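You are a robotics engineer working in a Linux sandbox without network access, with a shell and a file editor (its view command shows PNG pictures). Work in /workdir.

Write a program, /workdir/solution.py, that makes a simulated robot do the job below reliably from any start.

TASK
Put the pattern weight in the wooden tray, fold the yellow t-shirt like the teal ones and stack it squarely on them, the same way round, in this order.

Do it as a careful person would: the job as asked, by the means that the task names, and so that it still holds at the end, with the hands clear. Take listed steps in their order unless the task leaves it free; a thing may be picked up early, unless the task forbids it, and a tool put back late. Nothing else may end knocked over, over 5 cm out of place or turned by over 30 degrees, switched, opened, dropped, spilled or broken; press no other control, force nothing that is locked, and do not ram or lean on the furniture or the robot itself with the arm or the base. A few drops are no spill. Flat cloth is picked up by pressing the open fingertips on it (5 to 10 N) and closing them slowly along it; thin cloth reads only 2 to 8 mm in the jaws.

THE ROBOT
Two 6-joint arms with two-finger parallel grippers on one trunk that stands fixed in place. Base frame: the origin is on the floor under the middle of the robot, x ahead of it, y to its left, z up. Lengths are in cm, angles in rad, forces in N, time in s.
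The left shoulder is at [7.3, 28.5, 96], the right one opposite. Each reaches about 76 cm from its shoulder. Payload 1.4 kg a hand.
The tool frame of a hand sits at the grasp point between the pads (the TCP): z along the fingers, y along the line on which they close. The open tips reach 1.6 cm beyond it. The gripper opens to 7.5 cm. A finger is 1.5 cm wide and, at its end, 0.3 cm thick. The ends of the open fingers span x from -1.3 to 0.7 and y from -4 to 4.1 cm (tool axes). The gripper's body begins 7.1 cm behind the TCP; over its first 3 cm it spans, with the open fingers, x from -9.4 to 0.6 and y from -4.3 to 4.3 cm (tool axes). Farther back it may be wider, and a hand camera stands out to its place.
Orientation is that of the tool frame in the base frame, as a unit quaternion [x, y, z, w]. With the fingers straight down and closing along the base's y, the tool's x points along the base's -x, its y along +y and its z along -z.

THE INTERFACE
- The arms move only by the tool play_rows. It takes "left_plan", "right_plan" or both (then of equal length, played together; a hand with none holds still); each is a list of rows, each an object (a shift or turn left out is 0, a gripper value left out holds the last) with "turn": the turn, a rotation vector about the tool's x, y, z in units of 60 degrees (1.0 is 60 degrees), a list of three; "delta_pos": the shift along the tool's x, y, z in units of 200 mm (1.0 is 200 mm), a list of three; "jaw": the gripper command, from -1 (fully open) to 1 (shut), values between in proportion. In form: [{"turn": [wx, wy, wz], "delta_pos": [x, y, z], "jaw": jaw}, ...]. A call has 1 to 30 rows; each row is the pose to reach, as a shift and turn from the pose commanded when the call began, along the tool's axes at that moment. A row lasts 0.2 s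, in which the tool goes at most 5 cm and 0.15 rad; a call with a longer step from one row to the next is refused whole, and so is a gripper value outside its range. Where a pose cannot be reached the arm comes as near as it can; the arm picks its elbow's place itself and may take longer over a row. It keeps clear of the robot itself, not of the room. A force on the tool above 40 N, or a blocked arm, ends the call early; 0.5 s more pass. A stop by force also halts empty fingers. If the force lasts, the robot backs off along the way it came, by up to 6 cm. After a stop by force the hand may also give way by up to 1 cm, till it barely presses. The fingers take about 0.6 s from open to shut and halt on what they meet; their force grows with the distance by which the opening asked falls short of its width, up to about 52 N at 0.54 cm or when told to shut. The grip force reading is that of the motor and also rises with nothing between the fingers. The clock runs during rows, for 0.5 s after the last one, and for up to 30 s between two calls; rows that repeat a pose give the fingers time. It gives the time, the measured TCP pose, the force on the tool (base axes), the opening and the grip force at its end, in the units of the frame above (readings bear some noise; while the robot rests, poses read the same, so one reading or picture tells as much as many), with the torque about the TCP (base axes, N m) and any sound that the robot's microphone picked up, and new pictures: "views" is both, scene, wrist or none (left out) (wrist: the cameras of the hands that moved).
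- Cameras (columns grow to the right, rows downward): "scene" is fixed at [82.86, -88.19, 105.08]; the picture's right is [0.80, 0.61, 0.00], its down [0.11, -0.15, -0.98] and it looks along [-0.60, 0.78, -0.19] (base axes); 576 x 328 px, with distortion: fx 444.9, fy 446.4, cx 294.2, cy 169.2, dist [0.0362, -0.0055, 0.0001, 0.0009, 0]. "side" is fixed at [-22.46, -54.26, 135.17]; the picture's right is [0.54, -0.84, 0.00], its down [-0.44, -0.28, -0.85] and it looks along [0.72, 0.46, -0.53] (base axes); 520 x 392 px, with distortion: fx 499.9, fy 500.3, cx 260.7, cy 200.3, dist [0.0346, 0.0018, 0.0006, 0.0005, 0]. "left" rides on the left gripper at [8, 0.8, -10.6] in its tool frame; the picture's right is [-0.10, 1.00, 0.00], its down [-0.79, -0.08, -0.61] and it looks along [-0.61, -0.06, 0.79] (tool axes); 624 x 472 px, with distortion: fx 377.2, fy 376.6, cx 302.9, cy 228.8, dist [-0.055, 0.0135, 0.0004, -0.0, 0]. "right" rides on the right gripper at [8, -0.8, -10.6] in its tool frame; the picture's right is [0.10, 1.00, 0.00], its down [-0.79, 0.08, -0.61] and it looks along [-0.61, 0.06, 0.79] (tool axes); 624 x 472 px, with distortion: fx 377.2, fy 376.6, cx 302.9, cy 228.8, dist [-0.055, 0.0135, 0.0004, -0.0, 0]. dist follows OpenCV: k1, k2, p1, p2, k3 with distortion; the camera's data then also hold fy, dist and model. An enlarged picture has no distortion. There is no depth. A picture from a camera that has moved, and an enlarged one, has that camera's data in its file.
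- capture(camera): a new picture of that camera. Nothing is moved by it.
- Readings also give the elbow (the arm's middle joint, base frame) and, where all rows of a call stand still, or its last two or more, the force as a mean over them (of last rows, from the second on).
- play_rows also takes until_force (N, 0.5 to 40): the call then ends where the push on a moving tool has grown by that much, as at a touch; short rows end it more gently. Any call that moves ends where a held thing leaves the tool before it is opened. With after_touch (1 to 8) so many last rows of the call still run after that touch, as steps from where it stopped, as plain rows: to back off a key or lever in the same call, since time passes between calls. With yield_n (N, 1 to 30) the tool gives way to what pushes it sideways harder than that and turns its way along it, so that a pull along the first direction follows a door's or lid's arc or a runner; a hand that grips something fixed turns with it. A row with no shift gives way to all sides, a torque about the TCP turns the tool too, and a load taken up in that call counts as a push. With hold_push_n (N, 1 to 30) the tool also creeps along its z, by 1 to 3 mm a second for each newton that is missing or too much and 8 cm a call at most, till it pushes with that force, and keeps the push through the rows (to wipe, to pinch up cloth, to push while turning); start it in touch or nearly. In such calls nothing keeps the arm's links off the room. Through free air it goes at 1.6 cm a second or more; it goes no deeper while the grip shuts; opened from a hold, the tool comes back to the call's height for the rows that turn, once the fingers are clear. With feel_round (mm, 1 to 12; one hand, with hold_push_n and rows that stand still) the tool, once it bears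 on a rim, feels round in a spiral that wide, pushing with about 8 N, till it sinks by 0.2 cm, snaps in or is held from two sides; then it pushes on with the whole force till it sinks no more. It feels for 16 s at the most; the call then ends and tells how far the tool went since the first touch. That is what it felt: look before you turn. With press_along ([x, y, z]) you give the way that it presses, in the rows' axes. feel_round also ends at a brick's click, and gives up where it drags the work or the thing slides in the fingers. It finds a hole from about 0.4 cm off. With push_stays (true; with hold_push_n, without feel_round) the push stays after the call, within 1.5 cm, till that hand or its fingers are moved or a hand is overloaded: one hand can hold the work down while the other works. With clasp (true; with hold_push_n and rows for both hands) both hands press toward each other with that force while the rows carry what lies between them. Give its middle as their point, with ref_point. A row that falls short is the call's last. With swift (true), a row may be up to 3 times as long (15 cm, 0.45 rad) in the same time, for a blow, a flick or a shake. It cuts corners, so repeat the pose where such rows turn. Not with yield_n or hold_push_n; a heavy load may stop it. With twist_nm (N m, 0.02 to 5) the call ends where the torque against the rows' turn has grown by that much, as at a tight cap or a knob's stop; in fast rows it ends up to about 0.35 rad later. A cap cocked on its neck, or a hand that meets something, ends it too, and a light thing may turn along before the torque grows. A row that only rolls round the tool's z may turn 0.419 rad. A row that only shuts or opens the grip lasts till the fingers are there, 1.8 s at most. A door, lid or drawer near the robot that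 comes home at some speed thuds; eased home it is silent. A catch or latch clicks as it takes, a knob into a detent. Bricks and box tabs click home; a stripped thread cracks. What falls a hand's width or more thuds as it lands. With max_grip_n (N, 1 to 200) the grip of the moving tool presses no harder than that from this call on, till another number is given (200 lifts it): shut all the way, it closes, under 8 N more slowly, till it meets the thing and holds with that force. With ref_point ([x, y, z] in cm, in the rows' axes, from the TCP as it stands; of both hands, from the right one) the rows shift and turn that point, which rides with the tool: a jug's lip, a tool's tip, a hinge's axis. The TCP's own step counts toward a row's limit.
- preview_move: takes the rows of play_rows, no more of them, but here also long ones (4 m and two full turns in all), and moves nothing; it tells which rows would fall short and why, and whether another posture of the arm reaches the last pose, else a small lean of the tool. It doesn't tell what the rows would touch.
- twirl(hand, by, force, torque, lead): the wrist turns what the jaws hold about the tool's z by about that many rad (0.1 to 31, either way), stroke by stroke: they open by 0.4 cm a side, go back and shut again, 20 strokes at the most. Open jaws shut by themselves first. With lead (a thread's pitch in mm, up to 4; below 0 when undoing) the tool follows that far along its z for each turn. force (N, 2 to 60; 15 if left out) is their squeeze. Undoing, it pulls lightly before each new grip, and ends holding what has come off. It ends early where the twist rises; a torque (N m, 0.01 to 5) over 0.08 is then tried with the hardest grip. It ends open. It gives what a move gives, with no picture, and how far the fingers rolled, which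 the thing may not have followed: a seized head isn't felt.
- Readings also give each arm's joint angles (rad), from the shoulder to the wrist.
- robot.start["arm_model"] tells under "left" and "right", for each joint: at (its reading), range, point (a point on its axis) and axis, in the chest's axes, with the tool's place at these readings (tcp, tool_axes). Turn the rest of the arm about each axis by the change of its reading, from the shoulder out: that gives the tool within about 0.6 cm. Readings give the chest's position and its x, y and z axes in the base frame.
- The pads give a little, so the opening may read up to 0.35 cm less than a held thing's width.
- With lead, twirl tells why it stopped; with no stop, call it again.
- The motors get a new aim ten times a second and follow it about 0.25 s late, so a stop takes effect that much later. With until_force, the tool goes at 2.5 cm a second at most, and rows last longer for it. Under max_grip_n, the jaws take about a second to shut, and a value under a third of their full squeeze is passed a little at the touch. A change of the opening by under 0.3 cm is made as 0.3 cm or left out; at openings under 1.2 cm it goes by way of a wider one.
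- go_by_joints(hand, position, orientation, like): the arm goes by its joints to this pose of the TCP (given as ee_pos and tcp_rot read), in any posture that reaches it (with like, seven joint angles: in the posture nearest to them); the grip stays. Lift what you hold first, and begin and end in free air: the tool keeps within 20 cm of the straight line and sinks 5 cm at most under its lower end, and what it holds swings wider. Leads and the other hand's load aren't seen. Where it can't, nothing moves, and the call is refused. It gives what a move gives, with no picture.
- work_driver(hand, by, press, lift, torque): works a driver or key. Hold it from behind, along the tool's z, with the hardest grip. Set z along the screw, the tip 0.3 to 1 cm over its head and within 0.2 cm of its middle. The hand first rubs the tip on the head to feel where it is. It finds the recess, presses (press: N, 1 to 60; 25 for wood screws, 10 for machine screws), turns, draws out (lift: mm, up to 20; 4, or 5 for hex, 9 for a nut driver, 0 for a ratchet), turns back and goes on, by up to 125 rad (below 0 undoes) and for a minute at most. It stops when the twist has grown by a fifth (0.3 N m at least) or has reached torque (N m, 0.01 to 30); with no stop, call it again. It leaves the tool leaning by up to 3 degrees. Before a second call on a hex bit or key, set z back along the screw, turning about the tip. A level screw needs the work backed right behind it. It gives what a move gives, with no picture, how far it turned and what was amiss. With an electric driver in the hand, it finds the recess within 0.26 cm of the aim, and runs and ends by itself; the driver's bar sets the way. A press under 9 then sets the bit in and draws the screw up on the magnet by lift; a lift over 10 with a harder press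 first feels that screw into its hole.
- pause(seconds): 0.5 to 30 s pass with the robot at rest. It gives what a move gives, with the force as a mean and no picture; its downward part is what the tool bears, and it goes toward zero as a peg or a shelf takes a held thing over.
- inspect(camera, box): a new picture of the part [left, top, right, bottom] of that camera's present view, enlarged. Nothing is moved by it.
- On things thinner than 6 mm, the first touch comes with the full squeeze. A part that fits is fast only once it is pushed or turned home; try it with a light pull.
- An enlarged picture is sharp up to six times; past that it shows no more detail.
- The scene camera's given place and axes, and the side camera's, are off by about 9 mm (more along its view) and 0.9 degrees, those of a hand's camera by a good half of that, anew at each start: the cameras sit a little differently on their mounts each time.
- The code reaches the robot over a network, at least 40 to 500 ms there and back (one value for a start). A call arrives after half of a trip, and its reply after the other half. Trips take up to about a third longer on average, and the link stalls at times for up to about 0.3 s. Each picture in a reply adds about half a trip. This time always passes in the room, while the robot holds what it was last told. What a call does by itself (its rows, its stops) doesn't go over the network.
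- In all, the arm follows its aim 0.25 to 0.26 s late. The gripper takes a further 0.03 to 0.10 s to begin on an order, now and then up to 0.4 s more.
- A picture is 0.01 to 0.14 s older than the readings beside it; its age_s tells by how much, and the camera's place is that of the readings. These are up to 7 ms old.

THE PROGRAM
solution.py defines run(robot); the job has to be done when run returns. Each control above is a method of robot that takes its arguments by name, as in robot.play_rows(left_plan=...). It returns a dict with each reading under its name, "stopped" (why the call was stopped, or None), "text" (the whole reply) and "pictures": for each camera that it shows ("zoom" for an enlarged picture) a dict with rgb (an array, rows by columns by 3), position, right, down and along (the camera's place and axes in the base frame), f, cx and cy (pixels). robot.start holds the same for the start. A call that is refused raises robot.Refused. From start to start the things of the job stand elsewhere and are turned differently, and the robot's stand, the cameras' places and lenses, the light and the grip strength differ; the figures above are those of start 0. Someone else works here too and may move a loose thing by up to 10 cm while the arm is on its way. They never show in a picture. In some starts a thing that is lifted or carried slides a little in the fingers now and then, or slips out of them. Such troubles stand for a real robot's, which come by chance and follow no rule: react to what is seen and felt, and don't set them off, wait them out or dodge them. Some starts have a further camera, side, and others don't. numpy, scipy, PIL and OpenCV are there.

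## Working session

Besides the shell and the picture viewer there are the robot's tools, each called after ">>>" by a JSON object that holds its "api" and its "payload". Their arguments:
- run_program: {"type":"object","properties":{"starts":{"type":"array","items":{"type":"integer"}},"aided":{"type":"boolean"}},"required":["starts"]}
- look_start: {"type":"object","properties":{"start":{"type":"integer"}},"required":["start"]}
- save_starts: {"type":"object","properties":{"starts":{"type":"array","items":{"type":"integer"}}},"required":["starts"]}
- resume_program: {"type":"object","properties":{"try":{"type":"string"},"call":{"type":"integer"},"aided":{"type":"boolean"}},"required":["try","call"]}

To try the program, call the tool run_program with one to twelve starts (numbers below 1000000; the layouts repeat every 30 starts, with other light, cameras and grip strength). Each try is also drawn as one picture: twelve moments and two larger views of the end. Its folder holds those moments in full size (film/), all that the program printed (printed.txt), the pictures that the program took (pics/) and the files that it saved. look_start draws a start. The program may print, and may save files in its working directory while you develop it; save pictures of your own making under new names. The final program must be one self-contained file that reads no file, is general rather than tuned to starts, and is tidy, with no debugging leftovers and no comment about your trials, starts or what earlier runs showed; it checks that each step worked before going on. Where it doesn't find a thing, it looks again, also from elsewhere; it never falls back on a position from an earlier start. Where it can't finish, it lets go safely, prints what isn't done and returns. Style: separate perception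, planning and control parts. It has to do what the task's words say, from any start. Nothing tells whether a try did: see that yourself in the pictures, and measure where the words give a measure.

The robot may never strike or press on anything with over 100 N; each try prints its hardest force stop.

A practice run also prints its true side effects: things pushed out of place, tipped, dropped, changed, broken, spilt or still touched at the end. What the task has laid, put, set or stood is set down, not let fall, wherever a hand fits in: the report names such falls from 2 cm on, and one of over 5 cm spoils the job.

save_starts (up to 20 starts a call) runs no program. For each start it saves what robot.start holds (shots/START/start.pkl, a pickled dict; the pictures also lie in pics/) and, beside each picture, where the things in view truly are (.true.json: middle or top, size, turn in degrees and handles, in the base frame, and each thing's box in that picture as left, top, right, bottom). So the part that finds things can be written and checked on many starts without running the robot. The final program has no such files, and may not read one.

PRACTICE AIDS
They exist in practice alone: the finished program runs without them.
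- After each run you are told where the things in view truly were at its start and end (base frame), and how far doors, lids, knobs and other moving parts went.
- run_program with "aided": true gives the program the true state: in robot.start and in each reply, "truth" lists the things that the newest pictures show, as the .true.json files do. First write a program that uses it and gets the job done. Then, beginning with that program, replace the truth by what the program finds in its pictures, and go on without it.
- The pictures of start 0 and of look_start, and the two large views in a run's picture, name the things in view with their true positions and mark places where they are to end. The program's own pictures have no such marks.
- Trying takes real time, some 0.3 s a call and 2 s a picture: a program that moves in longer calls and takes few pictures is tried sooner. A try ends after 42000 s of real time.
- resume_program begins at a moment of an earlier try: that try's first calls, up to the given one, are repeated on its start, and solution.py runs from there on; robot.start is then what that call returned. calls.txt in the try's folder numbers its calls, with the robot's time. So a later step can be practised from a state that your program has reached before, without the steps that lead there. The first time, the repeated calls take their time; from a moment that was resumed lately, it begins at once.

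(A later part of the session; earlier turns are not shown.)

```bash
cd /workdir/dev; cat src/g_ctrl.py src/h_job.py
```

```text
# ======================================================================================
# Control: moving the arms
# ======================================================================================

class Blocked(Exception):
    """The robot stopped a move early."""


class Arms:
    """Plays paths of joint angles, making up for the joints' friction and the wrists' slowness."""
    FRICTION = np.radians([0.38, 1.2, 1.0, 0.9, 0.68, 0.6])
    LEAD = np.array([0.0, 0.0, 0.0, 0.8, 0.6, 0.7])

    def __init__(self, robot):
        self.robot, self.reply = robot, robot.start
        self.reach = Reach({hand: ArmModel(hand) for hand in HANDS})
        self.q = {hand: read_joints(self.reply, hand) for hand in HANDS}
        self.aim, self.sent, self.pose = dict(self.q), {}, {}
        self.way = {hand: np.zeros(6) for hand in HANDS}
        self.drive = {hand: np.zeros(6) for hand in HANDS}
        self.friction = {hand: self.FRICTION.copy() for hand in HANDS}

    def take(self, reply):
        self.reply = reply
        for hand in HANDS:
            q = read_joints(reply, hand)
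            self.way[hand] = np.clip(self.way[hand] + (q - self.q[hand]) / 0.01, -1, 1)
            self.q[hand] = q

    def anchor(self, hand):
        """Give the hand a known command, a little above where it is."""
        place, axes = forward(hand, self.q[hand])
        for rise, tilt in itertools.product((1.0, 3.0, 0.0), (0.04, 0.2, -0.1)):
            goal = place + rise * UP, rot_z(self.q[hand][0]) @ rot_y(-tilt) @ rot_z(-self.q[hand][0]) @ axes
            q = inverse(hand, *goal)
            if joint_margin(q) > 0.01:
                self.take(self.robot.go_by_joints(hand=hand, position=goal[0].tolist(),
                                                  orientation=Rotation.from_matrix(goal[1]).as_quat().tolist()))
                self.sent[hand], self.aim[hand], self.drive[hand] = goal, q, np.zeros(6)
                return
        raise Unfinished(f'the {hand} arm is stuck at its limits')

    def tip(self, hand):
        place, axes = self.reach.models[hand].tool(self.q[hand], self.way[hand])
        return place + TIP_Z * axes[:, 2]

    def opening(self, hand):
        return self.reply[hand + '_gripper_width']

    def commands(self, hand, path):
        """The joint angles to ask for so that the arm follows this path."""
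        before, asked = self.aim[hand], []
        drive = self.drive[hand]
        for q, after in zip(path, path[1:] + path[-1:]):
            drive = np.clip(drive + (q - before) / 0.005, -1, 1)
            wanted = q + drive * self.friction[hand] + self.LEAD * np.clip(after - q, -0.2, 0.2)
            asked.append(np.clip(wanted, JOINT_LOW + (0, 0, 0.35, 0, 0, 0) + 0.01, JOINT_HIGH - 0.01))
            before = q
        self.aim[hand], self.drive[hand] = path[-1], drive
        return asked

    def play(self, paths, openings=None, settle=0, **options):
        """Follow a list of joint angles per hand, one for each row; openings gives the jaws' gap per row."""
        paths = {hand: list(path) + [path[-1]] * settle for hand, path in paths.items()}
        asked = {hand: [forward(hand, q) for q in self.commands(hand, path)] for hand, path in paths.items()}
        rows, before = [], {hand: self.sent[hand] for hand in paths}
        for i in range(len(next(iter(paths.values())))):
            steps = {hand: (asked[hand][i][0] - before[hand][0], turn_between(before[hand][1], asked[hand][i][1])) for hand in paths}
            parts = max(max(math.ceil(length(shift) / 14.5), math.ceil(length(turn) / 0.43), 1) for shift, turn in steps.values())
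            for share in np.arange(1, parts + 1) / parts:
                poses = {hand: (before[hand][0] + share * shift, before[hand][1] @ rot_vec(share * turn))
                         for hand, (shift, turn) in steps.items()}
                rows.append((poses, openings[i] if openings and i < len(openings) else None))
            before = rows[-1][0]
        for first in range(0, len(rows), 30):
            last = first + 30 >= len(rows)
            self.send(rows[first:first + 30], {key: value for key, value in options.items() if last or key != 'views'})

    def send(self, rows, options):
        plans = {}
        for hand in rows[0][0]:
            place, axes = self.sent[hand]
            plan = plans[hand + '_plan'] = []
            for poses, opening in rows:
                plan.append({'delta_pos': ((poses[hand][0] - place) @ axes / 20).tolist(),
                             'turn': (turn_between(axes, poses[hand][1]) / (math.pi / 3)).tolist()})
                if opening is not None:
                    plan[-1]['jaw'] = 1 - 2 * float(opening) / JAW_OPEN
        self.take(self.robot.play_rows(**plans, swift=True, **options))
        self.sent.update(rows[-1][0])
        if self.reply['stopped']:
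            why = self.reply['stopped']
            for hand in rows[0][0]:
                self.anchor(hand)
            raise Blocked(why)

    def learn_friction(self):
        """After a long move that has settled: shift the friction estimates by part of what is left over."""
        for hand in HANDS:
            left_over = (self.aim[hand] - self.q[hand]) * np.trunc(self.drive[hand])
            self.friction[hand] = np.clip(self.friction[hand] + 0.25 * np.clip(left_over, -0.008, 0.008),
                                          0.4 * self.FRICTION, 1.8 * self.FRICTION)

    def travel(self, goals, opening=None, clearance=10.0, **options):
        """Go through free air to these joint angles, one arm after the other where they would meet."""
        orders = [[goals]] + [[{hand: goals[hand]} for hand in order] for order in itertools.permutations(goals)]
        plans = []
        for order in orders:
            now, legs, gap = dict(self.aim), [], 3.0
            for leg in order:
                legs.append(joint_path(now, leg, clearance))
                gap = min(gap, least_gap(now, legs[-1]))
                now.update(leg)
            plans.append((gap, legs))
        for paths in max(plans, key=lambda plan: plan[0])[1]:
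            self.play(paths, [opening], **options)

    def go(self, poses, opening=None, **options):
        """Travel to these poses."""
        self.travel({hand: self.reach.eased(hand, pose) for hand, pose in poses.items()}, opening, **options)
        self.pose.update(poses)

    def follow(self, tracks, openings=None, **options):
        """Pass through a list of poses per hand, one for each row."""
        self.play({hand: [self.reach.eased(hand, pose) for pose in track] for hand, track in tracks.items()}, openings, **options)
        self.pose.update({hand: track[-1] for hand, track in tracks.items()})

    def slide(self, poses, speed=20.0, opening=None, **options):
        """Move in a straight line to these poses."""
        way = max(max(length(pose.tip - self.pose[hand].tip), 20 * length(turn_between(pose.axes(), self.pose[hand].axes())))
                  for hand, pose in poses.items())
        steps = max(2, math.ceil(way / speed / 0.2))
        self.follow({hand: straight(self.pose[hand], pose, steps) for hand, pose in poses.items()}, [opening], **options)

    def shift(self, hands, shift, speed=20.0, **options):
        self.slide({hand: self.pose[hand].moved(shift) for hand in hands}, speed, **options)

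    def jaws(self, hands, opening, **options):
        self.play({hand: [self.aim[hand]] for hand in hands}, [opening], **options)

    def rest(self, hands=HANDS, opening=JAW_OPEN):
        goals = {hand: mirrored(hand, REST) for hand in hands}
        goals = {hand: q for hand, q in goals.items() if length(q - self.aim[hand]) > 0.02}
        if goals:
            self.travel(goals, opening)

    def view(self, hand):
        return View(hand, self.reply['pictures'][hand], self.q[hand], self.way[hand], self.q[other_hand(hand)])


def straight(start, end, steps):
    return [start.toward(end, ease((i + 1) / steps)) for i in range(steps)]


# ======================================================================================
# The job
# ======================================================================================

class Bench:
    """The robot at its table: looks around, and knows where the things last stood."""

    def __init__(self, robot):
        self.arms = Arms(robot)
        self.eyes = self.reach = self.viewpoints = None
        self.table = self.tray = self.pile = self.weight = self.cloth = None

    def survey(self):
        """Look over the whole table, calibrate the arms on these pictures and find the things."""
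        arms, views = self.arms, []
        for hand in HANDS:
            arms.anchor(hand)
        for postures in SURVEY:
            arms.travel({hand: mirrored(hand, posture) for hand, posture in zip(HANDS, postures)},
                        JAW_OPEN, settle=4, views='wrist')
            arms.learn_friction()
            views += [arms.view(hand) for hand in HANDS]
        arms.rest()
        self.settle_in(views)

    def settle_in(self, views):
        self.eyes = Eyes(views)
        self.reach = self.arms.reach = Reach(self.eyes.models)
        chart = TableMap([self.eyes.prepare(view) for view in views], Frame(np.array([50.0, -8.0]), 0.0), (96, 156), 3, 1.0)
        self.weight = find_weight(chart)
        cloth, teal = find_cloth(chart, [(self.weight, WEIGHT_RADIUS + 0.5)]), find_teal(chart)
        self.cloth = Patch(chart, cloth)
        self.table = find_table(chart, self.cloth.middle)
        self.tray = find_tray(chart, self.table)
        self.pile = fit_box(chart.outline(teal))
        self.viewpoints = Viewpoints(self.eyes, self.has_room)

    def has_room(self, points):
        """Whether these points of a hand stay over the part of the table that is in use, and off the trunk."""
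        local = self.table.local(points[:, :2])
        ends = self.table.local([self.tray.frame.origin, self.pile.frame.origin])[:, 1]
        return bool(local[:, 0].max() < 55 and ends.min() - 30 < local[:, 1].min() and local[:, 1].max() < ends.max() + 20
                    and points[:, 0].min() > 14)

    def let_go(self):
        """Open the hands that are down at the table and raise them."""
        arms = self.arms
        low = [hand for hand in HANDS if arms.tip(hand)[2] < TABLE_Z + 12]
        if low:
            arms.jaws(low, JAW_OPEN, settle=1)
            arms.pose.update({hand: self.reach.pose(hand, arms.aim[hand]) for hand in low})
            arms.shift(low, 12 * UP)

    def photograph(self, centre, radius, count, hands=HANDS):
        """Views of a disc on the table, taken with one hand at a time."""
        chosen, views = self.viewpoints.choose(centre, radius, count, hands), []
        for hand in sorted(hands, key=lambda hand: -length(self.arms.aim[hand] - mirrored(hand, REST))):
            postures = [q for who, q in chosen if who == hand]
            while postures:
                self.arms.rest([other for other in hands if other != hand])
                postures.sort(key=lambda q: length(q - self.arms.aim[hand]))
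                self.arms.travel({hand: postures.pop(0)}, JAW_OPEN, settle=4, views='wrist')
                views.append(self.eyes.prepare(self.arms.view(hand)))
        return views

    def chart(self, centre, radius, count, height, scale=5, hands=HANDS):
        views = self.photograph(centre, radius, count, hands)
        return TableMap(views, Frame(np.array(centre, float), self.table.angle), (2 * radius + 12,) * 2, scale, height)


class WeightStep:
    """Puts the pattern weight in the tray, by way of a spot in the middle if no arm reaches both."""
    EASY_REACH = 61.0
    TRAY_FLOOR, TRAY_RIM = 0.5, 2.2
    GRIP_HEIGHT, CARRY_HEIGHT = 0.25, 1.6

    def __init__(self, bench):
        self.bench, self.arms, self.reach = bench, bench.arms, bench.reach

    def run(self):
        bench = self.bench
        for _ in range(8):
            if bench.tray.distance(bench.weight) < -WEIGHT_RADIUS:
                return
            try:
                self.move_on()
            except Blocked:
                bench.let_go()
            self.look_again()
        raise Unfinished('the pattern weight is not in the tray')

    def look_again(self):
        bench = self.bench
        for radius, count in ((16, 3), (30, 6), (45, 10)):
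            chart = bench.chart(bench.weight, radius, count, 1.0, 4)
            weight = find_weight(chart)
            if weight is not None:
                bench.weight = weight
                if length(weight - bench.tray.frame.origin) > 8:
                    chart = bench.chart(bench.tray.frame.origin, 20, 3, 1.0, 4)
                bench.tray = find_tray(chart, bench.table) or bench.tray
                return
        raise Unfinished('the pattern weight is lost from sight')

    def move_on(self):
        """Carry the weight to the tray, or to where the other hand can take it there."""
        bench = self.bench
        terrain = Terrain(bench.table, [(bench.cloth.distance, 7.0), (bench.pile.distance, 4.2), (bench.tray.distance, self.TRAY_RIM)])
        spots = bench.tray.frame.world([(x * (bench.tray.size[0] / 2 - 6), 0) for x in (0, -1, 1)])
        options = [(max(reach_distance(hand, [bench.weight, spot])) + 0.4 * length(spot - spots[0]), hand, spot)
                   for hand in HANDS for spot in spots if spot[0] > 17]
        distance, hand, goal = min(options, key=lambda option: option[0])
        near_hand = min(HANDS, key=lambda hand: reach_distance(hand, bench.weight))
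        direct = distance < self.EASY_REACH or near_hand == min(HANDS, key=lambda hand: reach_distance(hand, goal))
        if not direct and reach_distance(other_hand(near_hand), bench.weight) > self.EASY_REACH:
            hand, goal = near_hand, terrain.handover(bench.weight)
        else:
            direct = True
        places, _ = terrain.route(hand, bench.weight, goal)
        poses = [self.reach.upright(hand, at_height(place, 0), rises=(0, 5), most=1.0) for place in places[::2]]
        if self.pick_up(hand, min(MAX_TILT, max(pose.tilt for pose in poses if pose))):
            self.carry(hand, *terrain.route(hand, bench.weight, goal), direct)

    def sight(self, hand):
        """The hand's present picture as a map of what lies around its fingers."""
        view = self.bench.eyes.prepare(self.arms.view(hand))
        return TableMap([view], Frame(self.arms.tip(hand)[:2], 0.0), (30, 30), 8, 0.7)

    def pick_up(self, hand, tilt):
        bench, arms = self.bench, self.arms

        def above(height):
            return {hand: Pose(at_height(bench.weight, height), self.reach.outward(hand, bench.weight), tilt)}

        arms.rest([other_hand(hand)])
        arms.go(above(12), JAW_OPEN)
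        for height in (8.0, 4.5):
            for _ in range(3):
                arms.slide(above(height), settle=3, views='wrist')
                seen = find_weight(self.sight(hand))
                if seen is None:
                    return False
                moved, bench.weight = length(seen - bench.weight), seen
                if moved < 1.2:
                    break
        arms.slide(above(self.GRIP_HEIGHT), 6.0, settle=2)
        arms.jaws([hand], 0.0, settle=1)
        if self.holds(hand):
            return True
        bench.let_go()
        return False

    def holds(self, hand):
        return abs(self.arms.opening(hand) - 2 * WEIGHT_RADIUS + 0.2) < 0.7

    def carry(self, hand, places, heights, into_tray):
        bench, arms = self.bench, self.arms
        held, grip = arms.pose[hand], arms.tip(hand)[2] - TABLE_Z

        def over(place, height):
            return Pose(at_height(place, grip + height), self.reach.outward(hand, place), held.tilt)

        track = [over(place, height + self.CARRY_HEIGHT) for place, height in zip(places, heights)]
        arms.slide({hand: track[0]}, 6.0)
        for first in range(0, len(track), 9):
            bench.weight = arms.tip(hand)[:2]
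            if not self.holds(hand):
                return bench.let_go()
            arms.follow({hand: track[first:first + 9]})
        floor = self.TRAY_FLOOR if into_tray else 0.0
        if into_tray and not self.is_over_tray(hand):
            back = np.flatnonzero(heights == heights.min())[-1]
            arms.follow({hand: track[back:][::-1]})
            places, floor = places[:back + 1], 0.0
        bench.weight = places[-1]
        arms.slide({hand: over(places[-1], floor - 0.25)}, 4.0, settle=1)
        return bench.let_go()

    def is_over_tray(self, hand):
        """Whether there is wood all around the held weight, as far as the hand's camera sees."""
        self.arms.play({hand: [self.arms.aim[hand]]}, settle=1, views='wrist')
        chart = self.sight(hand)
        near = chart.seen & (np.linalg.norm(chart.places - self.arms.tip(hand)[:2], axis=-1) < 4.0)
        return is_bare(chart.tones)[near].sum() < 0.1 * near.sum() + 1
```

```bash
cd /workdir/dev; cat x2.py harness.py
```

```text
def shirt_truth():
    t = DEV.truth.get('yellow t-shirt'); return t and (t['lies_open'], t['top_z'])
class Cloth:
    def __init__(self, bench, P):
        self.bench, self.arms, self.reach, self.P = bench, bench.arms, bench.reach, P
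        self.site = choose_site(bench.table, [bench.tray, bench.pile]); log('site', self.site)
        self.centre = self.site.world((17, 0))
    def look(self, tag, centre=None, radius=25, count=5):
        b = self.bench
        chart = b.chart(self.centre if centre is None else centre, radius, count, 0.4, 6)
        b.cloth = Patch(chart, find_cloth(chart, [(b.weight, WEIGHT_RADIUS + 1)]))
        self.frame, self.score = PATTERN.fit(b.cloth)
        dump_chart(chart, tag); log('LOOK', tag, shirt_truth(), 'area', b.cloth.area, 'score', self.score, self.frame)
        return b.cloth
    def pinch(self, spots, w, rise=7.0, press=None, slack=0.5):
        arms, P = self.arms, self.P
        press = P['press'] if press is None else press
        poses = {}
        for h, (p, closing) in spots.items():
            poses[h] = self.reach.across(h, at_height(p, 0), closing, (-1, rise), slack) or self.reach.upright(h, at_height(p, 0), None, (-1, rise), most=0.9)
        log('PINCH', {h: (p.tip, round(math.degrees(p.yaw)), round(math.degrees(p.tilt))) for h, p in poses.items()})
        arms.rest([h for h in HANDS if h not in spots])
        arms.go({h: p.moved(rise * UP) for h, p in poses.items()}, w, settle=1)
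        arms.follow({h: straight(p.moved(rise * UP), p.moved(1.2 * UP), 3) + [p.moved(z * UP) for z in (0.7, 0.1, -press / 2, -press, -press)] for h, p in poses.items()}, views='wrist' if P.get('pics') else 'none')
        n = P['nclose']
        arms.follow({h: [p.moved((-press - 0.03 * (i % 2)) * UP) for i in range(n + 1)] for h, p in poses.items()}, [w * (1 - (i + 1) / n) for i in range(n)], views='wrist' if P.get('pics') else 'none')
        return poses
    def pair(self, u, h, d, yaws):
        out = {}
        for hand in HANDS:
            tip = at_height(self.site.world((u, SIDE[hand] * d / 2)), h)
            s = np.interp(h, [8, 36], [0, 1])
            yaw = self.site.angle + yaws[hand]; yaw += s * wrap(self.reach.outward(hand, tip) - yaw)
            out[hand] = Pose(tip, yaw, np.interp(h, [4, 44], [0.1, 1.05]))
        return out
    def track(self, pts, yaws):
        return {h: [self.pair(*p, yaws)[h] for p in pts] for h in HANDS}
    def fling(self, spots, known=None):
        arms, P = self.arms, self.P; w = P['w']
        poses = self.pinch(spots, w, 10.0 if known is None else 7.0)
        gap = poses['left'].tip - poses['right'].tip; d = length(gap)
        yaws = {h: np.clip(wrap(poses[h].yaw - bearing(gap) + math.pi / 2), -0.5, 0.5) for h in HANDS}
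        H = 43.0; u0 = 42 - self.site.origin[0] if self.site.origin[0] < 32 else 10.0
        d = max(d - 1, 15)
        top = self.pair(u0, H, d, yaws)
        tr = {}
        for h in HANDS:
            a = poses[h].moved(9 * UP); a.tilt += 0.1
            tr[h] = [poses[h].moved(1.5 * UP), poses[h].moved(5 * UP)] + straight(a, top[h], 9)
        arms.follow(tr, settle=1)
        for _ in range(8):
            meas = length(arms.tip('left') - arms.tip('right')); log('d', d, meas)
            if d - meas > 1.2: break
            d += 3; arms.follow(self.track([(u0, H, d)], yaws), settle=1)
        d = meas + 0.5
        arms.follow(self.track([(u0, H, d)], yaws), views='both')
        if P['fling'] == 'old':
            pts = [(u0 - 14 * ease((i + 1) / 4), H) for i in range(4)] + [(u0 - 6, H), (u0 + 4, H - 1), (u0 + 13, H - 4), (u0 + 15, H - 10), (u0 + 11, H - 20), (u0 + 4, 12), (u0 - 3, 6)]
        else:
            pts = [(u0 + 4, H), (u0 + 7, H), (u0 + 3, H), (u0 - 7, H), (u0 - 13, H), (u0 - 8, H), (u0 + 4, H - 2), (u0 + 14, H - 6), (u0 + 16, H - 14), (u0 + 12, H - 25), (u0 + 5, 9), (u0 - 2, 5)]
        a = np.array(pts[-1]); e = np.array([1.5, 2.5])
        pts += [a + (e - a) * ease((i + 1) / 4) for i in range(4)]
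        arms.follow(self.track([(u, h, d) for u, h in pts], yaws), views='both')
        if P['release'] == 'low':
            arms.follow(self.track([(1, 1.2, d), (1, 0.4, d), (1, -0.2, d)], yaws))
            arms.jaws(HANDS, w, views='wrist')
        else:
            arms.follow(self.track([(1, 2.5, d), (0, 2.5, d + 0.5), (-1.5, 2.5, d + 1), (-3, 3, d + 2)], yaws), [w], views='wrist')
        arms.shift(HANDS, 12 * UP, 30)
    def end_spots(self, end):
        cloth, F, P = self.bench.cloth, self.frame, self.P
        ins = P['inset']; side = P['w'] / 2 + 0.5
        local = np.array([ins, PATTERN.HALF_WIDTH - side]) if end == 'hem' else PATTERN.SHOULDER + (-ins, -0.5)
        out = np.array([-2, 2.0]) if end == 'hem' else np.array([2, 0.5])
        pts = []
        for s in (1, -1):
            p = cloth.inner_point(F.world((local + out) * (1, s)), ins)
            q = F.local(p) * (1, s)
            if end == 'hem': p = cloth.inner_point(F.world((q - (0, side - ins)) * (1, s)), ins)
            pts.append(p)
        pts.sort(key=lambda p: -self.site.local(p)[1])
        c = bearing(pts[0] - pts[1])
        return {'left': (pts[0], c), 'right': (pts[1], c)}
VAR = {6: 0, 7: 1, 9: 2, 10: 3, 19: 4, 20: 5, 21: 6, 24: 7, 15: 8, 25: 9, 11: 10, 2: 11}
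def body(robot):
    k = VAR.get(DEV.layout, 0)
    P = dict(w=(2.5, 4.0)[k % 2], release=('low', 'high')[k // 2 % 2], fling=('old', 'res', 'res')[k // 4], nclose=(3, 3, 1)[k // 4], inset=1.3, press=1.0, pics=True)
    print(k, *P.values()); log(P)
    b = Bench(robot); b.survey(); WeightStep(b).run()
    C = Cloth(b, P)
    cloth = C.look('heap', b.cloth.middle, 15, 3)
    pts = sorted([cloth.inner_point(p, 1.4) for p in far_corners(cloth)], key=lambda p: -C.site.local(p)[1])
    c = bearing(pts[0] - pts[1])
    C.fling({'left': (pts[0], c), 'right': (pts[1], c)})
    res = []
    for r in range(4):
        C.look('r%d' % r); res.append((shirt_truth()[0], round(C.score), DEV.n))
        if r == 3: break
        end = 'shoulder' if math.cos(C.frame.angle - C.site.angle) > 0 else 'hem'
        C.fling(C.end_spots(end), True)
    b.arms.rest(); print(res)
def run(robot): devrun(robot, body)


# ---- development harness (not part of the final program) ----
import pickle, time, traceback, json, os
np.set_printoptions(precision=1, suppress=True, linewidth=200)
LAYOUT={(52.6, -12.9): 0, (48.0, -8.1): 1, (53.7, -11.4): 2, (51.2, -7.0): 3, (35.7, 31.7): 4, (57.3, -4.3): 5, (55.1, 7.0): 6, (35.6, -0.3): 7, (41.2, -18.2): 8, (35.4, -7.8): 9, (40.2, -7.5): 10, (46.4, -7.7): 11, (52.1, -7.2): 12, (56.8, -6.1): 13, (49.8, -4.9): 14, (41.9, -11.3): 15, (46.1, -3.0): 16, (47.7, -18.1): 17, (53.0, -20.6): 18, (45.9, -5.0): 19, (39.4, -9.4): 20, (48.7, 0.9): 21, (49.3, -9.4): 22, (35.7, 27.2): 23, (43.2, -4.5): 24, (53.9, -4.4): 25, (51.4, -0.3): 26, (59.3, 6.5): 27, (56.9, -11.8): 28, (60.3, -8.5): 29}
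class DEV:
    f = None; t0 = time.time(); n = 0; truth = {}; nchart = 0; bench = None; tag = ''
def log(*a):
    if DEV.f is None: DEV.f = open('log.txt', 'w')
    print(*a, file=DEV.f, flush=True)
def note_truth(r):
    for t in r.get('truth') or []:
        if 'centre' in t: DEV.truth[t['name'] + ('0' if 'teal' in t['name'] and t['centre'][2] < 76 else '')] = t
def rgb_of(t):
    g = t[..., 2]; return np.clip(np.exp(np.stack([g - t[..., 1], g, g + t[..., 0]], -1)) * 190 - 8, 0, 255).astype(np.uint8)
def caller():
    st = [f.name for f in traceback.extract_stack()]
    skip = {'caller', 'call', 'send', 'play', 'run', 'take', '<module>', '_run_code', '_run_module_as_main', 'main', '_take', '<lambda>', 'devrun'}
    return '/'.join([s for s in st if s not in skip][-3:])
_take = Arms.take
def take(self, r):
    ts = self.reply['time_s']; _take(self, r); DEV.n += 1; note_truth(r); s = ''
    for h in HANDS:
        if h in getattr(DEV, 'moved', HANDS):
            p, R = self.reach.models[h].tool(self.aim[h], 0); p = p + TIP_Z * R[:, 2]
            s += f" |{h[0]} {self.tip(h) - (0, 0, 74)} e{self.tip(h) - p} F{np.round(r[h + '_ft_force']).astype(int)} w{r[h + '_gripper_width']:.2f}"
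    log(f"{DEV.n} t{r['time_s']:.0f} +{r['time_s'] - ts:.1f} R{time.time() - DEV.t0:.0f} {caller()}{s}", r['stopped'] or '')
Arms.take = take
_send = Arms.send
def send(self, rows, options):
    DEV.moved = list(rows[0][0]); _send(self, rows, options)
Arms.send = send
def slim(v):
    return dict(hand=v.hand, q=v.q, way=v.way, other_q=v.other_q, jpg=cv2.imencode('.png', v.rgb)[1], lens=v.lens, dist=v.dist, mount=v.mount, place=v.place, axes=v.axes, free=np.packbits(v.free) if v.free is not None else None)
def dump_chart(ch, tag):
    DEV.nchart += 1; name = f'ch{DEV.nchart:02d}_{tag}'
    cv2.imwrite(name + '.png', rgb_of(ch.tones))
    pickle.dump(dict(views=[slim(v) for v in ch.views], frame=(ch.frame.origin, ch.frame.angle), shape=ch.shape, scale=ch.scale, height=ch.height, truth=dict(DEV.truth), call=DEV.n, whites=DEV.bench.eyes.whites), open(name + '.pkl', 'wb'))
    log('CHART', name, 'call', DEV.n)
_settle = Bench.settle_in
def settle_in(self, views):
    DEV.bench = self
    pickle.dump([slim(v) for v in views], open('survey.pkl', 'wb'))
    _settle(self, views); dump_chart(self.cloth.chart, 'survey') if 0 else None
    log('misfit', self.eyes.misfit, 'friction', [np.degrees(f).round(2).tolist() for f in self.arms.friction.values()], 'options', len(self.viewpoints.options))
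    log('weight', self.weight, DEV.truth.get('pattern weight', {}).get('centre'), 'tray', self.tray, 'table', self.table)
Bench.settle_in = settle_in
def devrun(robot, body):
    note_truth(robot.start)
    y = DEV.truth.get('yellow t-shirt'); DEV.layout = y and LAYOUT.get(tuple(y['centre'][:2]))
    try: body(robot)
    except Exception:
        log(traceback.format_exc()); print(traceback.format_exc()[-600:])
    print('real %.0f' % (time.time() - DEV.t0))
```

```bash
cd /workdir/dev; cat src/d_map.py src/e_shirt.py
```

```text
# ======================================================================================
# Perception: the table seen from above, and the things on it
# ======================================================================================

def log_tones(rgb):
    """Per pixel: redness, yellowness and brightness, as logarithms."""
    red, green, blue = np.moveaxis(np.log(rgb.astype(np.float32) + 8), -1, 0)
    return np.stack([red - green, green - blue, green], -1)


def table_tone(views, gripper):
    """The commonest light colour in one camera's views, which is the table's."""
    pixels = np.vstack([view.rgb[::4, ::4][~gripper[::4, ::4]] for view in views])
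    tones = log_tones(pixels[(pixels.max(1) < 250) & (pixels[:, 1] > 0.6 * np.median(pixels[:, 1]))])
    counts, reds, yellows = np.histogram2d(tones[:, 0], tones[:, 1], bins=100, range=[[-0.5, 0.7]] * 2)
    i, j = np.unravel_index(ndimage.gaussian_filter(counts, 1.5).argmax(), counts.shape)
    return np.median(tones[np.abs(tones[:, :2] - (reds[i], yellows[j])).max(1) < 0.05], axis=0)


def is_yellow(tones):
    red, yellow = tones[..., 0], tones[..., 1]
    return (yellow > 0.3) & (yellow > 1.8 * red) & ((yellow > 0.42) | (red > 0.085))


def is_wood(tones):
    return (tones[..., 0] > 0.14) & (tones[..., 1] < 1.8 * tones[..., 0])


def is_teal(tones):
    return tones[..., 0] < -0.19


def is_bare(tones):
    return (np.abs(tones[..., 0]) < 0.09) & (tones[..., 1] < 0.35) & (tones[..., 2] > -1.0)


def disc(radius):
    size = 2 * int(round(radius)) + 1
    return cv2.getStructuringElement(cv2.MORPH_ELLIPSE, (size, size))


def opened(mask, radius):
    return cv2.morphologyEx(mask.astype(np.uint8), cv2.MORPH_OPEN, disc(radius)) > 0


def closed(mask, radius):
    return cv2.morphologyEx(mask.astype(np.uint8), cv2.MORPH_CLOSE, disc(radius)) > 0


def grown(mask, radius):
    return cv2.dilate(mask.astype(np.uint8), disc(radius)) > 0


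def blobs(mask):
    """The connected parts of a mask with their holes filled, the largest first."""
    labels, _ = ndimage.label(mask)
    sizes = np.bincount(labels.ravel())[1:]
    return [ndimage.binary_fill_holes(labels == k + 1) for k in np.argsort(-sizes)[:12]]


class Eyes:
    """Turns raw views into located ones, with colours relative to the table and the robot masked out."""

    def __init__(self, views):
        self.models, self.grippers, self.misfit = calibrate(views)
        self.whites = {hand: table_tone([view for view in views if view.hand == hand], self.grippers[hand])
                       for hand in HANDS}
        self.mounts = {view.hand: self.models[view.hand].mount(view) for view in views}
        self.lenses = {view.hand: view.lens for view in views}

    def prepare(self, view):
        self.models[view.hand].locate(view)
        view.tones = log_tones(view.rgb) - self.whites[view.hand]
        hidden = grown(self.grippers[view.hand], 7).astype(np.uint8)
        other = other_hand(view.hand)
        for centre, radius in zip(*arm_balls(other, view.other_q + self.models[other].offset)):
            ahead = (centre - view.place) @ view.axes[:, 2]
            if ahead > radius:
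                cv2.circle(hidden, view.project(centre).astype(int).tolist(), int(view.lens[0, 0] * (radius + 2) / ahead), 1, -1)
        view.free = hidden == 0
        return view


class TableMap:
    """Views laid onto a level plane and merged; rows run against local x, columns against local y."""

    def __init__(self, views, frame, size, scale, height):
        self.views, self.frame, self.scale, self.height = views, frame, scale, height
        self.shape = int(size[0] * scale), int(size[1] * scale)
        self.places = self.world(np.moveaxis(np.indices(self.shape), 0, -1))
        points = np.dstack([self.places, np.full(self.shape, TABLE_Z + height)])
        self.layers, self.weights = map(np.array, zip(*(self.lay(view, points) for view in views)))
        self.seen = self.weights.sum(0) > 0
        self.tones = np.dstack([weighted_median(self.layers[..., k], self.weights) for k in range(3)])
        self.tones[~self.seen] = (0, 0, -3)

    @staticmethod
    def lay(view, points):
        pixels = view.project(points).astype(np.float32)
        distance = np.linalg.norm(points - view.place, axis=-1)
        steep = (view.place[2] - points[..., 2]) / distance
        free = cv2.remap(view.free.astype(np.uint8), pixels, None, cv2.INTER_NEAREST)
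        weight = free * np.clip(steep - 0.45, 0, 1) ** 2 * 50 / distance
        return cv2.remap(view.tones, pixels, None, cv2.INTER_LINEAR), weight.astype(np.float32)

    def world(self, cells):
        return self.frame.world((np.array(self.shape) / 2 - cells) / self.scale)

    def cells(self, places):
        return np.array(self.shape) / 2 - self.frame.local(places) * self.scale

    def sample(self, image, places):
        cells = np.moveaxis(self.cells(places), -1, 0)
        return ndimage.map_coordinates(image.astype(np.float32), cells, order=1, mode='nearest')

    def area(self, mask):
        return mask.sum() / self.scale ** 2

    def depth(self, mask):
        """The distance from the mask's outline, positive inside it."""
        inside, outside = (cv2.distanceTransform(m.astype(np.uint8), cv2.DIST_L2, 0) for m in (mask, ~mask))
        return np.where(mask, inside - 0.5, 0.5 - outside) / self.scale

    def outline(self, mask):
        contours, _ = cv2.findContours(mask.astype(np.uint8), cv2.RETR_EXTERNAL, cv2.CHAIN_APPROX_NONE)
        return self.world(max(contours, key=len)[:, 0, ::-1])

    def covered(self, frame, size):
        """The cells within a rectangle."""
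        return (np.abs(frame.local(self.places)) <= np.array(size) / 2).all(-1)


def weighted_median(values, weights):
    order = np.argsort(values, axis=0)
    share = np.cumsum(np.take_along_axis(weights, order, 0), axis=0)
    middle = np.argmax(share >= share[-1] / 2, axis=0)[None]
    return np.take_along_axis(values, np.take_along_axis(order, middle, 0), 0)[0]


@dataclass
class Box:
    """A rectangle on the table: its middle and direction, and its length and width."""
    frame: Frame
    size: np.ndarray

    def corners(self):
        return self.frame.world(np.array([[1, 1], [1, -1], [-1, -1], [-1, 1]]) * self.size / 2)

    def distance(self, places):
        beyond = np.abs(self.frame.local(places)) - self.size / 2
        return np.linalg.norm(np.maximum(beyond, 0), axis=-1) + np.minimum(beyond.max(-1), 0)


class Patch:
    """An area of any shape on a map."""

    def __init__(self, chart, mask):
        self.chart, self.mask = chart, mask
        self.depth, self.outline = chart.depth(mask), chart.outline(mask)
        self.middle, self.area = chart.places[mask].mean(0), chart.area(mask)

    def distance(self, places):
        return -self.chart.sample(self.depth, places)

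    def rim(self, spacing):
        """Evenly spaced points of the smoothed outline, and its outward normals there."""
        line = ndimage.gaussian_filter1d(self.outline, 0.25 * self.chart.scale, axis=0, mode='wrap')
        run = np.concatenate([[0], np.cumsum(np.linalg.norm(np.diff(line, axis=0), axis=1))])
        points = np.column_stack([np.interp(np.arange(0, run[-1], spacing), run, line[:, i]) for i in (0, 1)])
        normals = (np.roll(points, -1, 0) - np.roll(points, 1, 0))[:, ::-1] * (1, -1)
        normals /= np.linalg.norm(normals, axis=1, keepdims=True) + 1e-9
        return points, normals * np.sign((normals * (points - self.middle)).sum())

    def inner_point(self, wanted, depth):
        """The place nearest to the wanted one that lies at least so deep within the patch."""
        places = self.chart.places[self.depth >= min(depth, self.depth.max())]
        return places[np.linalg.norm(places - wanted, axis=1).argmin()]


def fit_box(outline):
    """The rectangle whose sides best follow an outline; its length is the longer side."""
    middle, size, angle = cv2.minAreaRect(outline.astype(np.float32))

    def box_of(v):
        return Box(Frame(v[:2], v[2]), v[3:])

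    fits = [optimize.least_squares(lambda v: box_of(v).distance(outline), [*middle, math.radians(angle) + turn, *size],
                                   loss='cauchy', f_scale=0.3) for turn in (0.0, 0.4, -0.4)]
    box = box_of(min(fits, key=lambda fit: fit.cost).x)
    if box.size[1] > box.size[0]:
        box = Box(Frame(box.frame.origin, box.frame.angle + math.pi / 2), box.size[::-1])
    return box


def find_table(chart, anchor):
    """The table's top as a frame on its front edge that points away from the robot."""
    bare = opened(is_bare(chart.tones), 2 * chart.scale)
    top = max(blobs(bare)[:3], key=lambda blob: chart.sample(chart.depth(blob), anchor[None])[0])
    floor = grown(opened(is_wood(chart.tones) & ~top, 1.5 * chart.scale), 2 * chart.scale)
    edge = chart.outline(top)
    edge = edge[(chart.sample(floor, edge) > 0.5) & (np.linalg.norm(edge, axis=1) < 75)]
    angles = np.radians(np.arange(-70, 70, 0.5))
    votes = [np.histogram(edge @ heading(angle), bins=np.arange(-20, 60, 0.5))[0] for angle in angles]
    i, j = np.unravel_index(ndimage.gaussian_filter(np.array(votes, float), 1).argmax(), np.shape(votes))
    return Frame(heading(angles[i]) * (-19.75 + 0.5 * j), angles[i])


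def find_tray(chart, table):
    """The dark wooden rectangle with bare table around it."""
    wood = is_wood(chart.tones) & (chart.tones[..., 2] < -0.4) & (table.local(chart.places)[..., 0] > 1)
    for blob in blobs(opened(wood, 0.8 * chart.scale)):
        around = grown(blob, 3 * chart.scale) & ~grown(blob, chart.scale)
        if 100 < chart.area(blob) < 320 and is_bare(chart.tones)[around].mean() > 0.4:
            hull = cv2.convexHull(np.argwhere(blob)[:, ::-1].astype(np.int32))
            filled = cv2.fillConvexPoly(np.zeros(chart.shape, np.uint8), hull, 1)
            box = fit_box(chart.outline(filled))
            if 8 < box.size[1] < 16 and 11 < box.size[0] < 23:
                return box
    return None


WEIGHT_RADIUS = 2.4


def find_weight(chart):
    """The middle of the round brass thing of the weight's size, or None."""
    red, yellow = chart.tones[..., 0], chart.tones[..., 1]
    brass = closed(is_yellow(chart.tones), 0.4 * chart.scale).astype(np.float32)
    reach = int(4 * chart.scale)
    radius = np.linalg.norm(np.indices((2 * reach + 1,) * 2) - reach, axis=0) / chart.scale

    def ring(image, inner, outer):
        band = ((radius >= inner) & (radius < outer)).astype(np.float32)
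        return cv2.filter2D(image, -1, band / band.sum())

    rim = ring(brass, WEIGHT_RADIUS - 0.6, WEIGHT_RADIUS)
    score = rim + 0.5 * ring(brass, 0, WEIGHT_RADIUS - 0.6) - ring(brass, WEIGHT_RADIUS + 0.1, WEIGHT_RADIUS + 0.9)
    score[(ring(red + 0.5 * yellow, 0, 2.0) < 0.4) | (rim < 0.6)] = 0
    while score.max() > 0.95:
        place = chart.world(np.array(np.unravel_index(score.argmax(), score.shape)))
        if gloss(chart.views, place) > 0.29:
            return place
        score[np.linalg.norm(chart.places - place, axis=-1) < 2 * WEIGHT_RADIUS] = 0
    return None


def gloss(views, place):
    """How steeply the brightness changes around this place: much on turned brass, little on matt things."""
    chart = TableMap(views, Frame(place, 0.0), (5, 5), 8, 1.0)
    inner = np.linalg.norm(chart.places - place, axis=-1) < 1.7
    slopes = [chart.scale * np.hypot(*np.gradient(layer[..., 2]))[inner].mean()
              for layer, weight in zip(chart.layers, chart.weights) if weight[inner].min() > 0]
    return np.median(slopes) if slopes else 0.0


def find_teal(chart):
    found = blobs(opened(is_teal(chart.tones), 0.6 * chart.scale))
    return found[0] if found and chart.area(found[0]) > 200 else None


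def find_cloth(chart, leave_out=()):
    """The mask of the yellow shirt, or None."""
    yellow = is_yellow(chart.tones)
    for place, radius in leave_out:
        yellow &= np.linalg.norm(chart.places - place, axis=-1) > radius
    found = blobs(opened(closed(yellow, 0.3 * chart.scale), 0.4 * chart.scale))
    return found[0] if found and chart.area(found[0]) > 120 else None


# ======================================================================================
# Perception: how the shirt lies
# ======================================================================================

class Pattern:
    """The flat t-shirt: x runs from the hem's middle to the collar, y across."""
    LENGTH, HALF_WIDTH = 33.5, 12.8
    HEM, ARMPIT, CUFF, SLEEVE_TIP, SHOULDER, NECK = np.array(
        [(0, HALF_WIDTH), (18.5, 12.7), (16.0, 14.8), (22.5, 21.5), (30.0, 12.3), (LENGTH, 4.5)])
    SCALE, ORIGIN = 4, np.array([-25.0, -45.0])

    def __init__(self):
        half = np.array([self.HEM, self.ARMPIT, self.CUFF, self.SLEEVE_TIP, self.SHOULDER, self.NECK])
        self.outline = np.vstack([half, half[::-1] * (1, -1)])
        mask = np.zeros((85 * self.SCALE, 90 * self.SCALE), np.uint8)
        cv2.fillPoly(mask, [np.round((self.outline - self.ORIGIN)[:, ::-1] * self.SCALE).astype(np.int32)], 1)
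        beyond = (ndimage.distance_transform_edt(1 - mask) - ndimage.distance_transform_edt(mask)) / self.SCALE
        slope = np.dstack(np.gradient(ndimage.gaussian_filter(beyond, 1.5)))
        self.field = np.dstack([beyond, slope / (np.linalg.norm(slope, axis=-1, keepdims=True) + 1e-6)])

    def lookup(self, points):
        """For points in the pattern's frame: how far outside its outline, and the outline's normal."""
        cells = np.clip(np.round((points - self.ORIGIN) * self.SCALE).astype(int), 0, np.array(self.field.shape[:2]) - 1)
        found = self.field[cells[..., 0], cells[..., 1]]
        return found[..., 0], found[..., 1:]

    def agreement(self, points, normals):
        """How well outline points follow the pattern's; those inside it may be folds and cost nothing."""
        beyond, own = self.lookup(points)
        along = np.clip((own * normals).sum(-1), 0, 1) ** 6
        return np.exp(-beyond ** 2 / 1.6) * along - 0.3 * np.clip(beyond - 0.7, 0, 4)

    def fit(self, patch, angles=np.radians(np.arange(0, 360, 6))):
        """The frame in which the pattern best explains a patch of cloth, and the length of outline that it explains."""
        points, normals = patch.rim(1.0)
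        middle = np.array([0.55 * self.LENGTH, 0.0])

        def best_of(angles, centre, offsets):
            grid = np.array(list(itertools.product(offsets, repeat=2)))
            results = []
            for angle in angles:
                frame = Frame(centre, angle)
                scores = self.agreement(frame.local(points) + middle - grid[:, None], normals @ rot_z(angle)[:2, :2]).sum(1)
                results.append((scores.max(), angle, frame.world(grid[scores.argmax()])))
            return sorted(results, key=lambda result: -result[0])

        rough = best_of(angles, patch.middle, np.arange(-9, 9.1, 1.0))[:4]
        fine = [best_of(angle + np.radians(np.arange(-4, 5)), centre, np.arange(-1.25, 1.3, 0.25))[0] for _, angle, centre in rough]
        score, angle, centre = max(fine, key=lambda result: result[0])
        return Frame(Frame(centre, angle).world(-middle), angle), score


PATTERN = Pattern()
```

```bash
cd /workdir/runs; cut -c1-190 008_start10/log.txt | head -70
```

```text
{'w': 4.0, 'release': 'high', 'fling': 'old', 'nclose': 3, 'inset': 1.3, 'press': 1.0, 'pics': True}
1 t1 +0.8 R1 body/survey/anchor |l [31.3 11.1 21.9] e[0.1 0.  0.2] F[ 1 -2 -1] w7.51 |r [ 34.5 -19.6  21.6] e[ 0. -0. -0.] F[0 0 0] w7.51 
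2 t2 +0.9 R1 body/survey/anchor |l [31.3 11.1 22. ] e[ 0.   0.  -0.7] F[ 2 -1 -1] w7.51 |r [ 34.4 -19.5  21.8] e[-0.   0.   0.2] F[2 0 0] w7.51 
3 t4 +2.3 R3 body/survey/travel |l [37.7 18.4 18. ] e[-0.2  0.  -0.1] F[ 0 -1  2] w7.51 |r [ 37.7 -41.8  18.1] e[-0.2 -0.2 -0. ] F[0 1 1] w7.51 
4 t7 +3.3 R6 body/survey/travel |l [34.  15.5 27.1] e[-0.3  0.3 -0.4] F[0 1 0] w7.51 |r [ 34.8 -59.5  27.7] e[ 0.   0.1 -0. ] F[-4  4 -4] w7.51 
5 t10 +2.8 R8 body/survey/travel |l [31.   5.9 38.7] e[ 0.1  0.7 -0.1] F[ 1  1 -2] w7.51 |r [ 21.9 -57.5  34.8] e[-0.1  0.2 -0.2] F[ 3 -2  2] w7.51 
6 t15 +4.7 R12 body/survey/travel |l [34.6  2.  18.3] e[-0.  0. -0.] F[-6  3 -2] w7.51 |r [ 37.7 -43.1  34.8] e[-0.2  0.2  0.3] F[-1  1 -2] w7.51 
7 t17 +2.6 R15 body/survey/travel |l [31.8 -6.1 39.6] e[ 0.3  0.  -0.3] F[ 1  0 -1] w7.51 |r [ 36.4 -31.1  34.1] e[-0.2  0.  -0. ] F[ 1 -3  1] w7.51 
8 t20 +2.5 R17 body/survey/travel |l [38.4  6.6 47.4] e[ 0.2 -0.1 -0.2] F[4 0 3] w7.51 |r [ 40.5 -23.5  51.6] e[-0.2  0.1 -0.2] F[ 0  1 -3] w7.51 
9 t22 +2.6 R19 body/survey/travel |l [35.6 24.8 26.9] e[-0.  -0.1 -0.1] F[3 0 2] w7.51 |r [39.6 -1.8 40. ] e[-0.3 -0.1  0.1] F[-3 -1 -3] w7.51 
10 t25 +2.7 R22 body/survey/travel |l [40.7 20.5 23.9] e[-0.2  0.2 -0.3] F[0 0 2] w7.51 |r [ 40.8 -10.4  18.7] e[-0.2 -0.1  0.3] F[0 0 1] w7.51 
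11 t29 +3.4 R24 body/survey/travel |l [58.  22.4 18.4] e[-0.3  0.1  0.1] F[-7  2 -1] w7.51 |r [ 36.1 -20.1  26. ] e[-0.1 -0.1 -0.5] F[2 3 0] w7.51 
12 t32 +2.9 R27 body/survey/travel |l [28.4 27.7 24.6] e[-0.3 -0.3  0.1] F[3 0 2] w7.51 |r [34.3 -9.  41.3] e[ 0.1 -0.1 -0.2] F[ 1  0 -1] w7.51 
13 t35 +3.4 R29 body/survey/travel |l [35.1 31.4 31.4] e[-0.5  0.3  0. ] F[1 1 0] w7.51 |r [ 58.2 -22.5  18.7] e[-0.1 -0.2  0.5] F[-7 -2 -1] w7.51 
14 t37 +2.4 R31 survey/rest/travel |l [24.8 30.2 24.9] e[-0.1  0.2  0. ] F[ 2 -1  2] w7.51 |r [ 24.9 -30.1  25. ] e[-0.1 -0.1  0.1] F[2 1 2] w7.51 
misfit 0.5548295466752162 friction [[0.49, 0.9, 0.85, 0.48, 0.97, 0.43], [0.15, 0.79, 0.58, 0.58, 0.82, 0.63]] options 873
weight [ 38.  -26.3] [37.5, -26.8, 75.8] tray Box(frame=Frame(origin=array([ 34.5, -79.8]), angle=np.float64(3.14308173509105)), size=array([22.9, 11.7])) table Frame(origin=array([14.7, -0.
15 t44 +7.2 R57 pick_up/go/travel |r [ 37.3 -26.5  12. ] e[-0.7 -0.2 -0. ] F[1 0 1] w7.51 
16 t46 +1.7 R59 pick_up/slide/follow |r [ 37.8 -26.4   7.9] e[-0.2 -0.  -0.1] F[ 1 -1  2] w7.51 
17 t48 +1.9 R60 pick_up/slide/follow |r [ 37.5 -26.5   4.4] e[-0.5  0.  -0.1] F[-1  1  2] w7.51 
18 t50 +1.9 R61 pick_up/slide/follow |r [ 37.6 -26.6   0.1] e[-0.4  0.1 -0.1] F[-1  0  2] w7.51 
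19 t52 +1.5 R63 move_on/pick_up/jaws |r [ 37.5 -26.6   0.1] e[-0.4  0.  -0.2] F[0 1 4] w4.59 
20 t53 +1.1 R65 carry/slide/follow |r [ 37.1 -26.6   1. ] e[-0.8  0.  -0.7] F[-2  0 -5] w4.59 
21 t55 +2.6 R68 move_on/carry/follow |r [ 51.4 -29.9   1.1] e[-0.6  0.1 -0.6] F[-6  1 -2] w4.59 
22 t58 +2.6 R71 move_on/carry/follow |r [ 57.4 -47.7   0.8] e[-0.6  0.3 -0.9] F[-7  2 -2] w4.59 
23 t60 +2.4 R73 move_on/carry/follow |r [ 43.8 -65.1   0.8] e[-0.2  0.2 -0.9] F[ 5 -5 -3] w4.59 
24 t63 +2.5 R76 move_on/carry/follow |r [ 29.2 -79.6   3.2] e[ 0.1  0.2 -0.6] F[-3  4 -2] w4.59 
25 t64 +1.1 R78 move_on/carry/is_over_tray |r [ 28.8 -79.    3. ] e[-0.3  0.9 -0.9] F[-2  3 -2] w4.59 
26 t66 +1.9 R80 carry/slide/follow |r [ 28.6 -78.9  -0.4] e[-0.5  1.  -0.7] F[ 0  2 -1] w4.59 
27 t67 +1.3 R81 carry/let_go/jaws |r [ 28.8 -79.3  -0.4] e[-0.3  0.6 -0.7] F[0 0 1] w7.51 
28 t68 +1.3 R82 shift/slide/follow |r [ 29.3 -80.3  13. ] e[ 0.2 -0.5  0.7] F[1 1 0] w7.51 
29 t71 +2.9 R84 chart/photograph/travel |r [ 29.6 -68.8  24.5] e[-0.1 -0.1 -0.4] F[ 5 -4  1] w7.51 
30 t73 +2.1 R86 chart/photograph/travel |r [ 36.4 -74.5  26.2] e[-0.2 -0.  -0.5] F[ 4 -4  1] w7.51 
31 t76 +2.2 R87 chart/photograph/travel |r [ 31.5 -75.8  30.6] e[-0.2 -0.2 -0.6] F[-1  0 -1] w7.51 
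32 t78 +2.0 R89 chart/photograph/travel |r [ 35.  -73.   35.1] e[ 0.1  0.1 -0.2] F[ 3 -2  0] w7.51 
33 t79 +1.9 R90 chart/photograph/travel |r [ 30.1 -81.1  39.5] e[-0.3  0.4  0.4] F[-2  2 -1] w7.51 
34 t82 +2.4 R92 chart/photograph/travel |r [ 35.7 -63.7  45.5] e[-0.1  0.1  0.2] F[ 4 -2  3] w7.51 
35 t84 +2.0 R94 chart/photograph/travel |r [ 33.4 -62.5  34.9] e[-0.3  0.1  0.5] F[ 3 -1  2] w7.51 
36 t86 +2.2 R96 chart/photograph/travel |r [ 27.3 -58.8  50.7] e[-0.6  0.4  1.1] F[-1  0 -1] w7.51 
37 t88 +2.1 R97 chart/photograph/travel |r [ 15.3 -63.4  39.6] e[-0.2  0.4  1.1] F[0 0 1] w7.51 
38 t90 +2.1 R99 chart/photograph/travel |r [ 21.  -61.5  39.5] e[-0.3  0.2  0.9] F[-1  0  1] w7.51 
39 t92 +1.9 R101 chart/photograph/travel |r [ 31.2 -54.3  39.2] e[-0.2  0.2  0.7] F[0 0 0] w7.51 
40 t94 +2.2 R103 chart/photograph/travel |r [ 22.2 -61.9  49.6] e[-0.3  0.7  0. ] F[-1  1 -3] w7.51 
41 t96 +2.0 R104 chart/photograph/travel |r [ 22.4 -71.7  44.2] e[ 0.2  0.2 -1.1] F[-2  2 -2] w7.51 
42 t98 +2.1 R106 chart/photograph/travel |r [ 30.4 -81.3  38.4] e[ 0.1  0.1 -0.7] F[-4  4 -2] w7.51 
43 t101 +2.2 R108 chart/photograph/travel |r [ 31.8 -74.3  39.6] e[ 0.4 -0.3 -0.9] F[ 0 -1  0] w7.51 
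44 t103 +2.0 R110 chart/photograph/travel |r [ 39.2 -69.1  39.6] e[ 0.5 -0.2 -1. ] F[ 2 -1  1] w7.51 
45 t105 +2.1 R111 chart/photograph/travel |r [ 41.  -58.5  45.5] e[-0.3 -0.4  0.3] F[ 2 -1  2] w7.51 
46 t107 +2.2 R113 chart/photograph/travel |r [ 45.7 -47.4  50.1] e[-0.2 -0.1 -0.1] F[-3 -1 -2] w7.51 
47 t109 +2.2 R115 chart/photograph/travel |r [ 32.6 -52.2  54.6] e[-0.3  0.1  0.4] F[2 1 3] w7.51 
Traceback (most recent call last):
  File "solution.py", line 1297, in devrun
    try: body(robot)
         ~~~~^^^^^^^
  File "solution.py", line 1389, in body
    b = Bench(robot); b.survey(); WeightStep(b).run()
                                  ~~~~~~~~~~~~~~~~~^^
  File "solution.py", line 1150, in run
    self.look_again()
    ~~~~~~~~~~~~~~~^^
  File "solution.py", line 1164, in look_again
    raise Unfinished('the pattern weight is lost from sight')
<run_path>.Unfinished: the pattern weight is lost from sight
```

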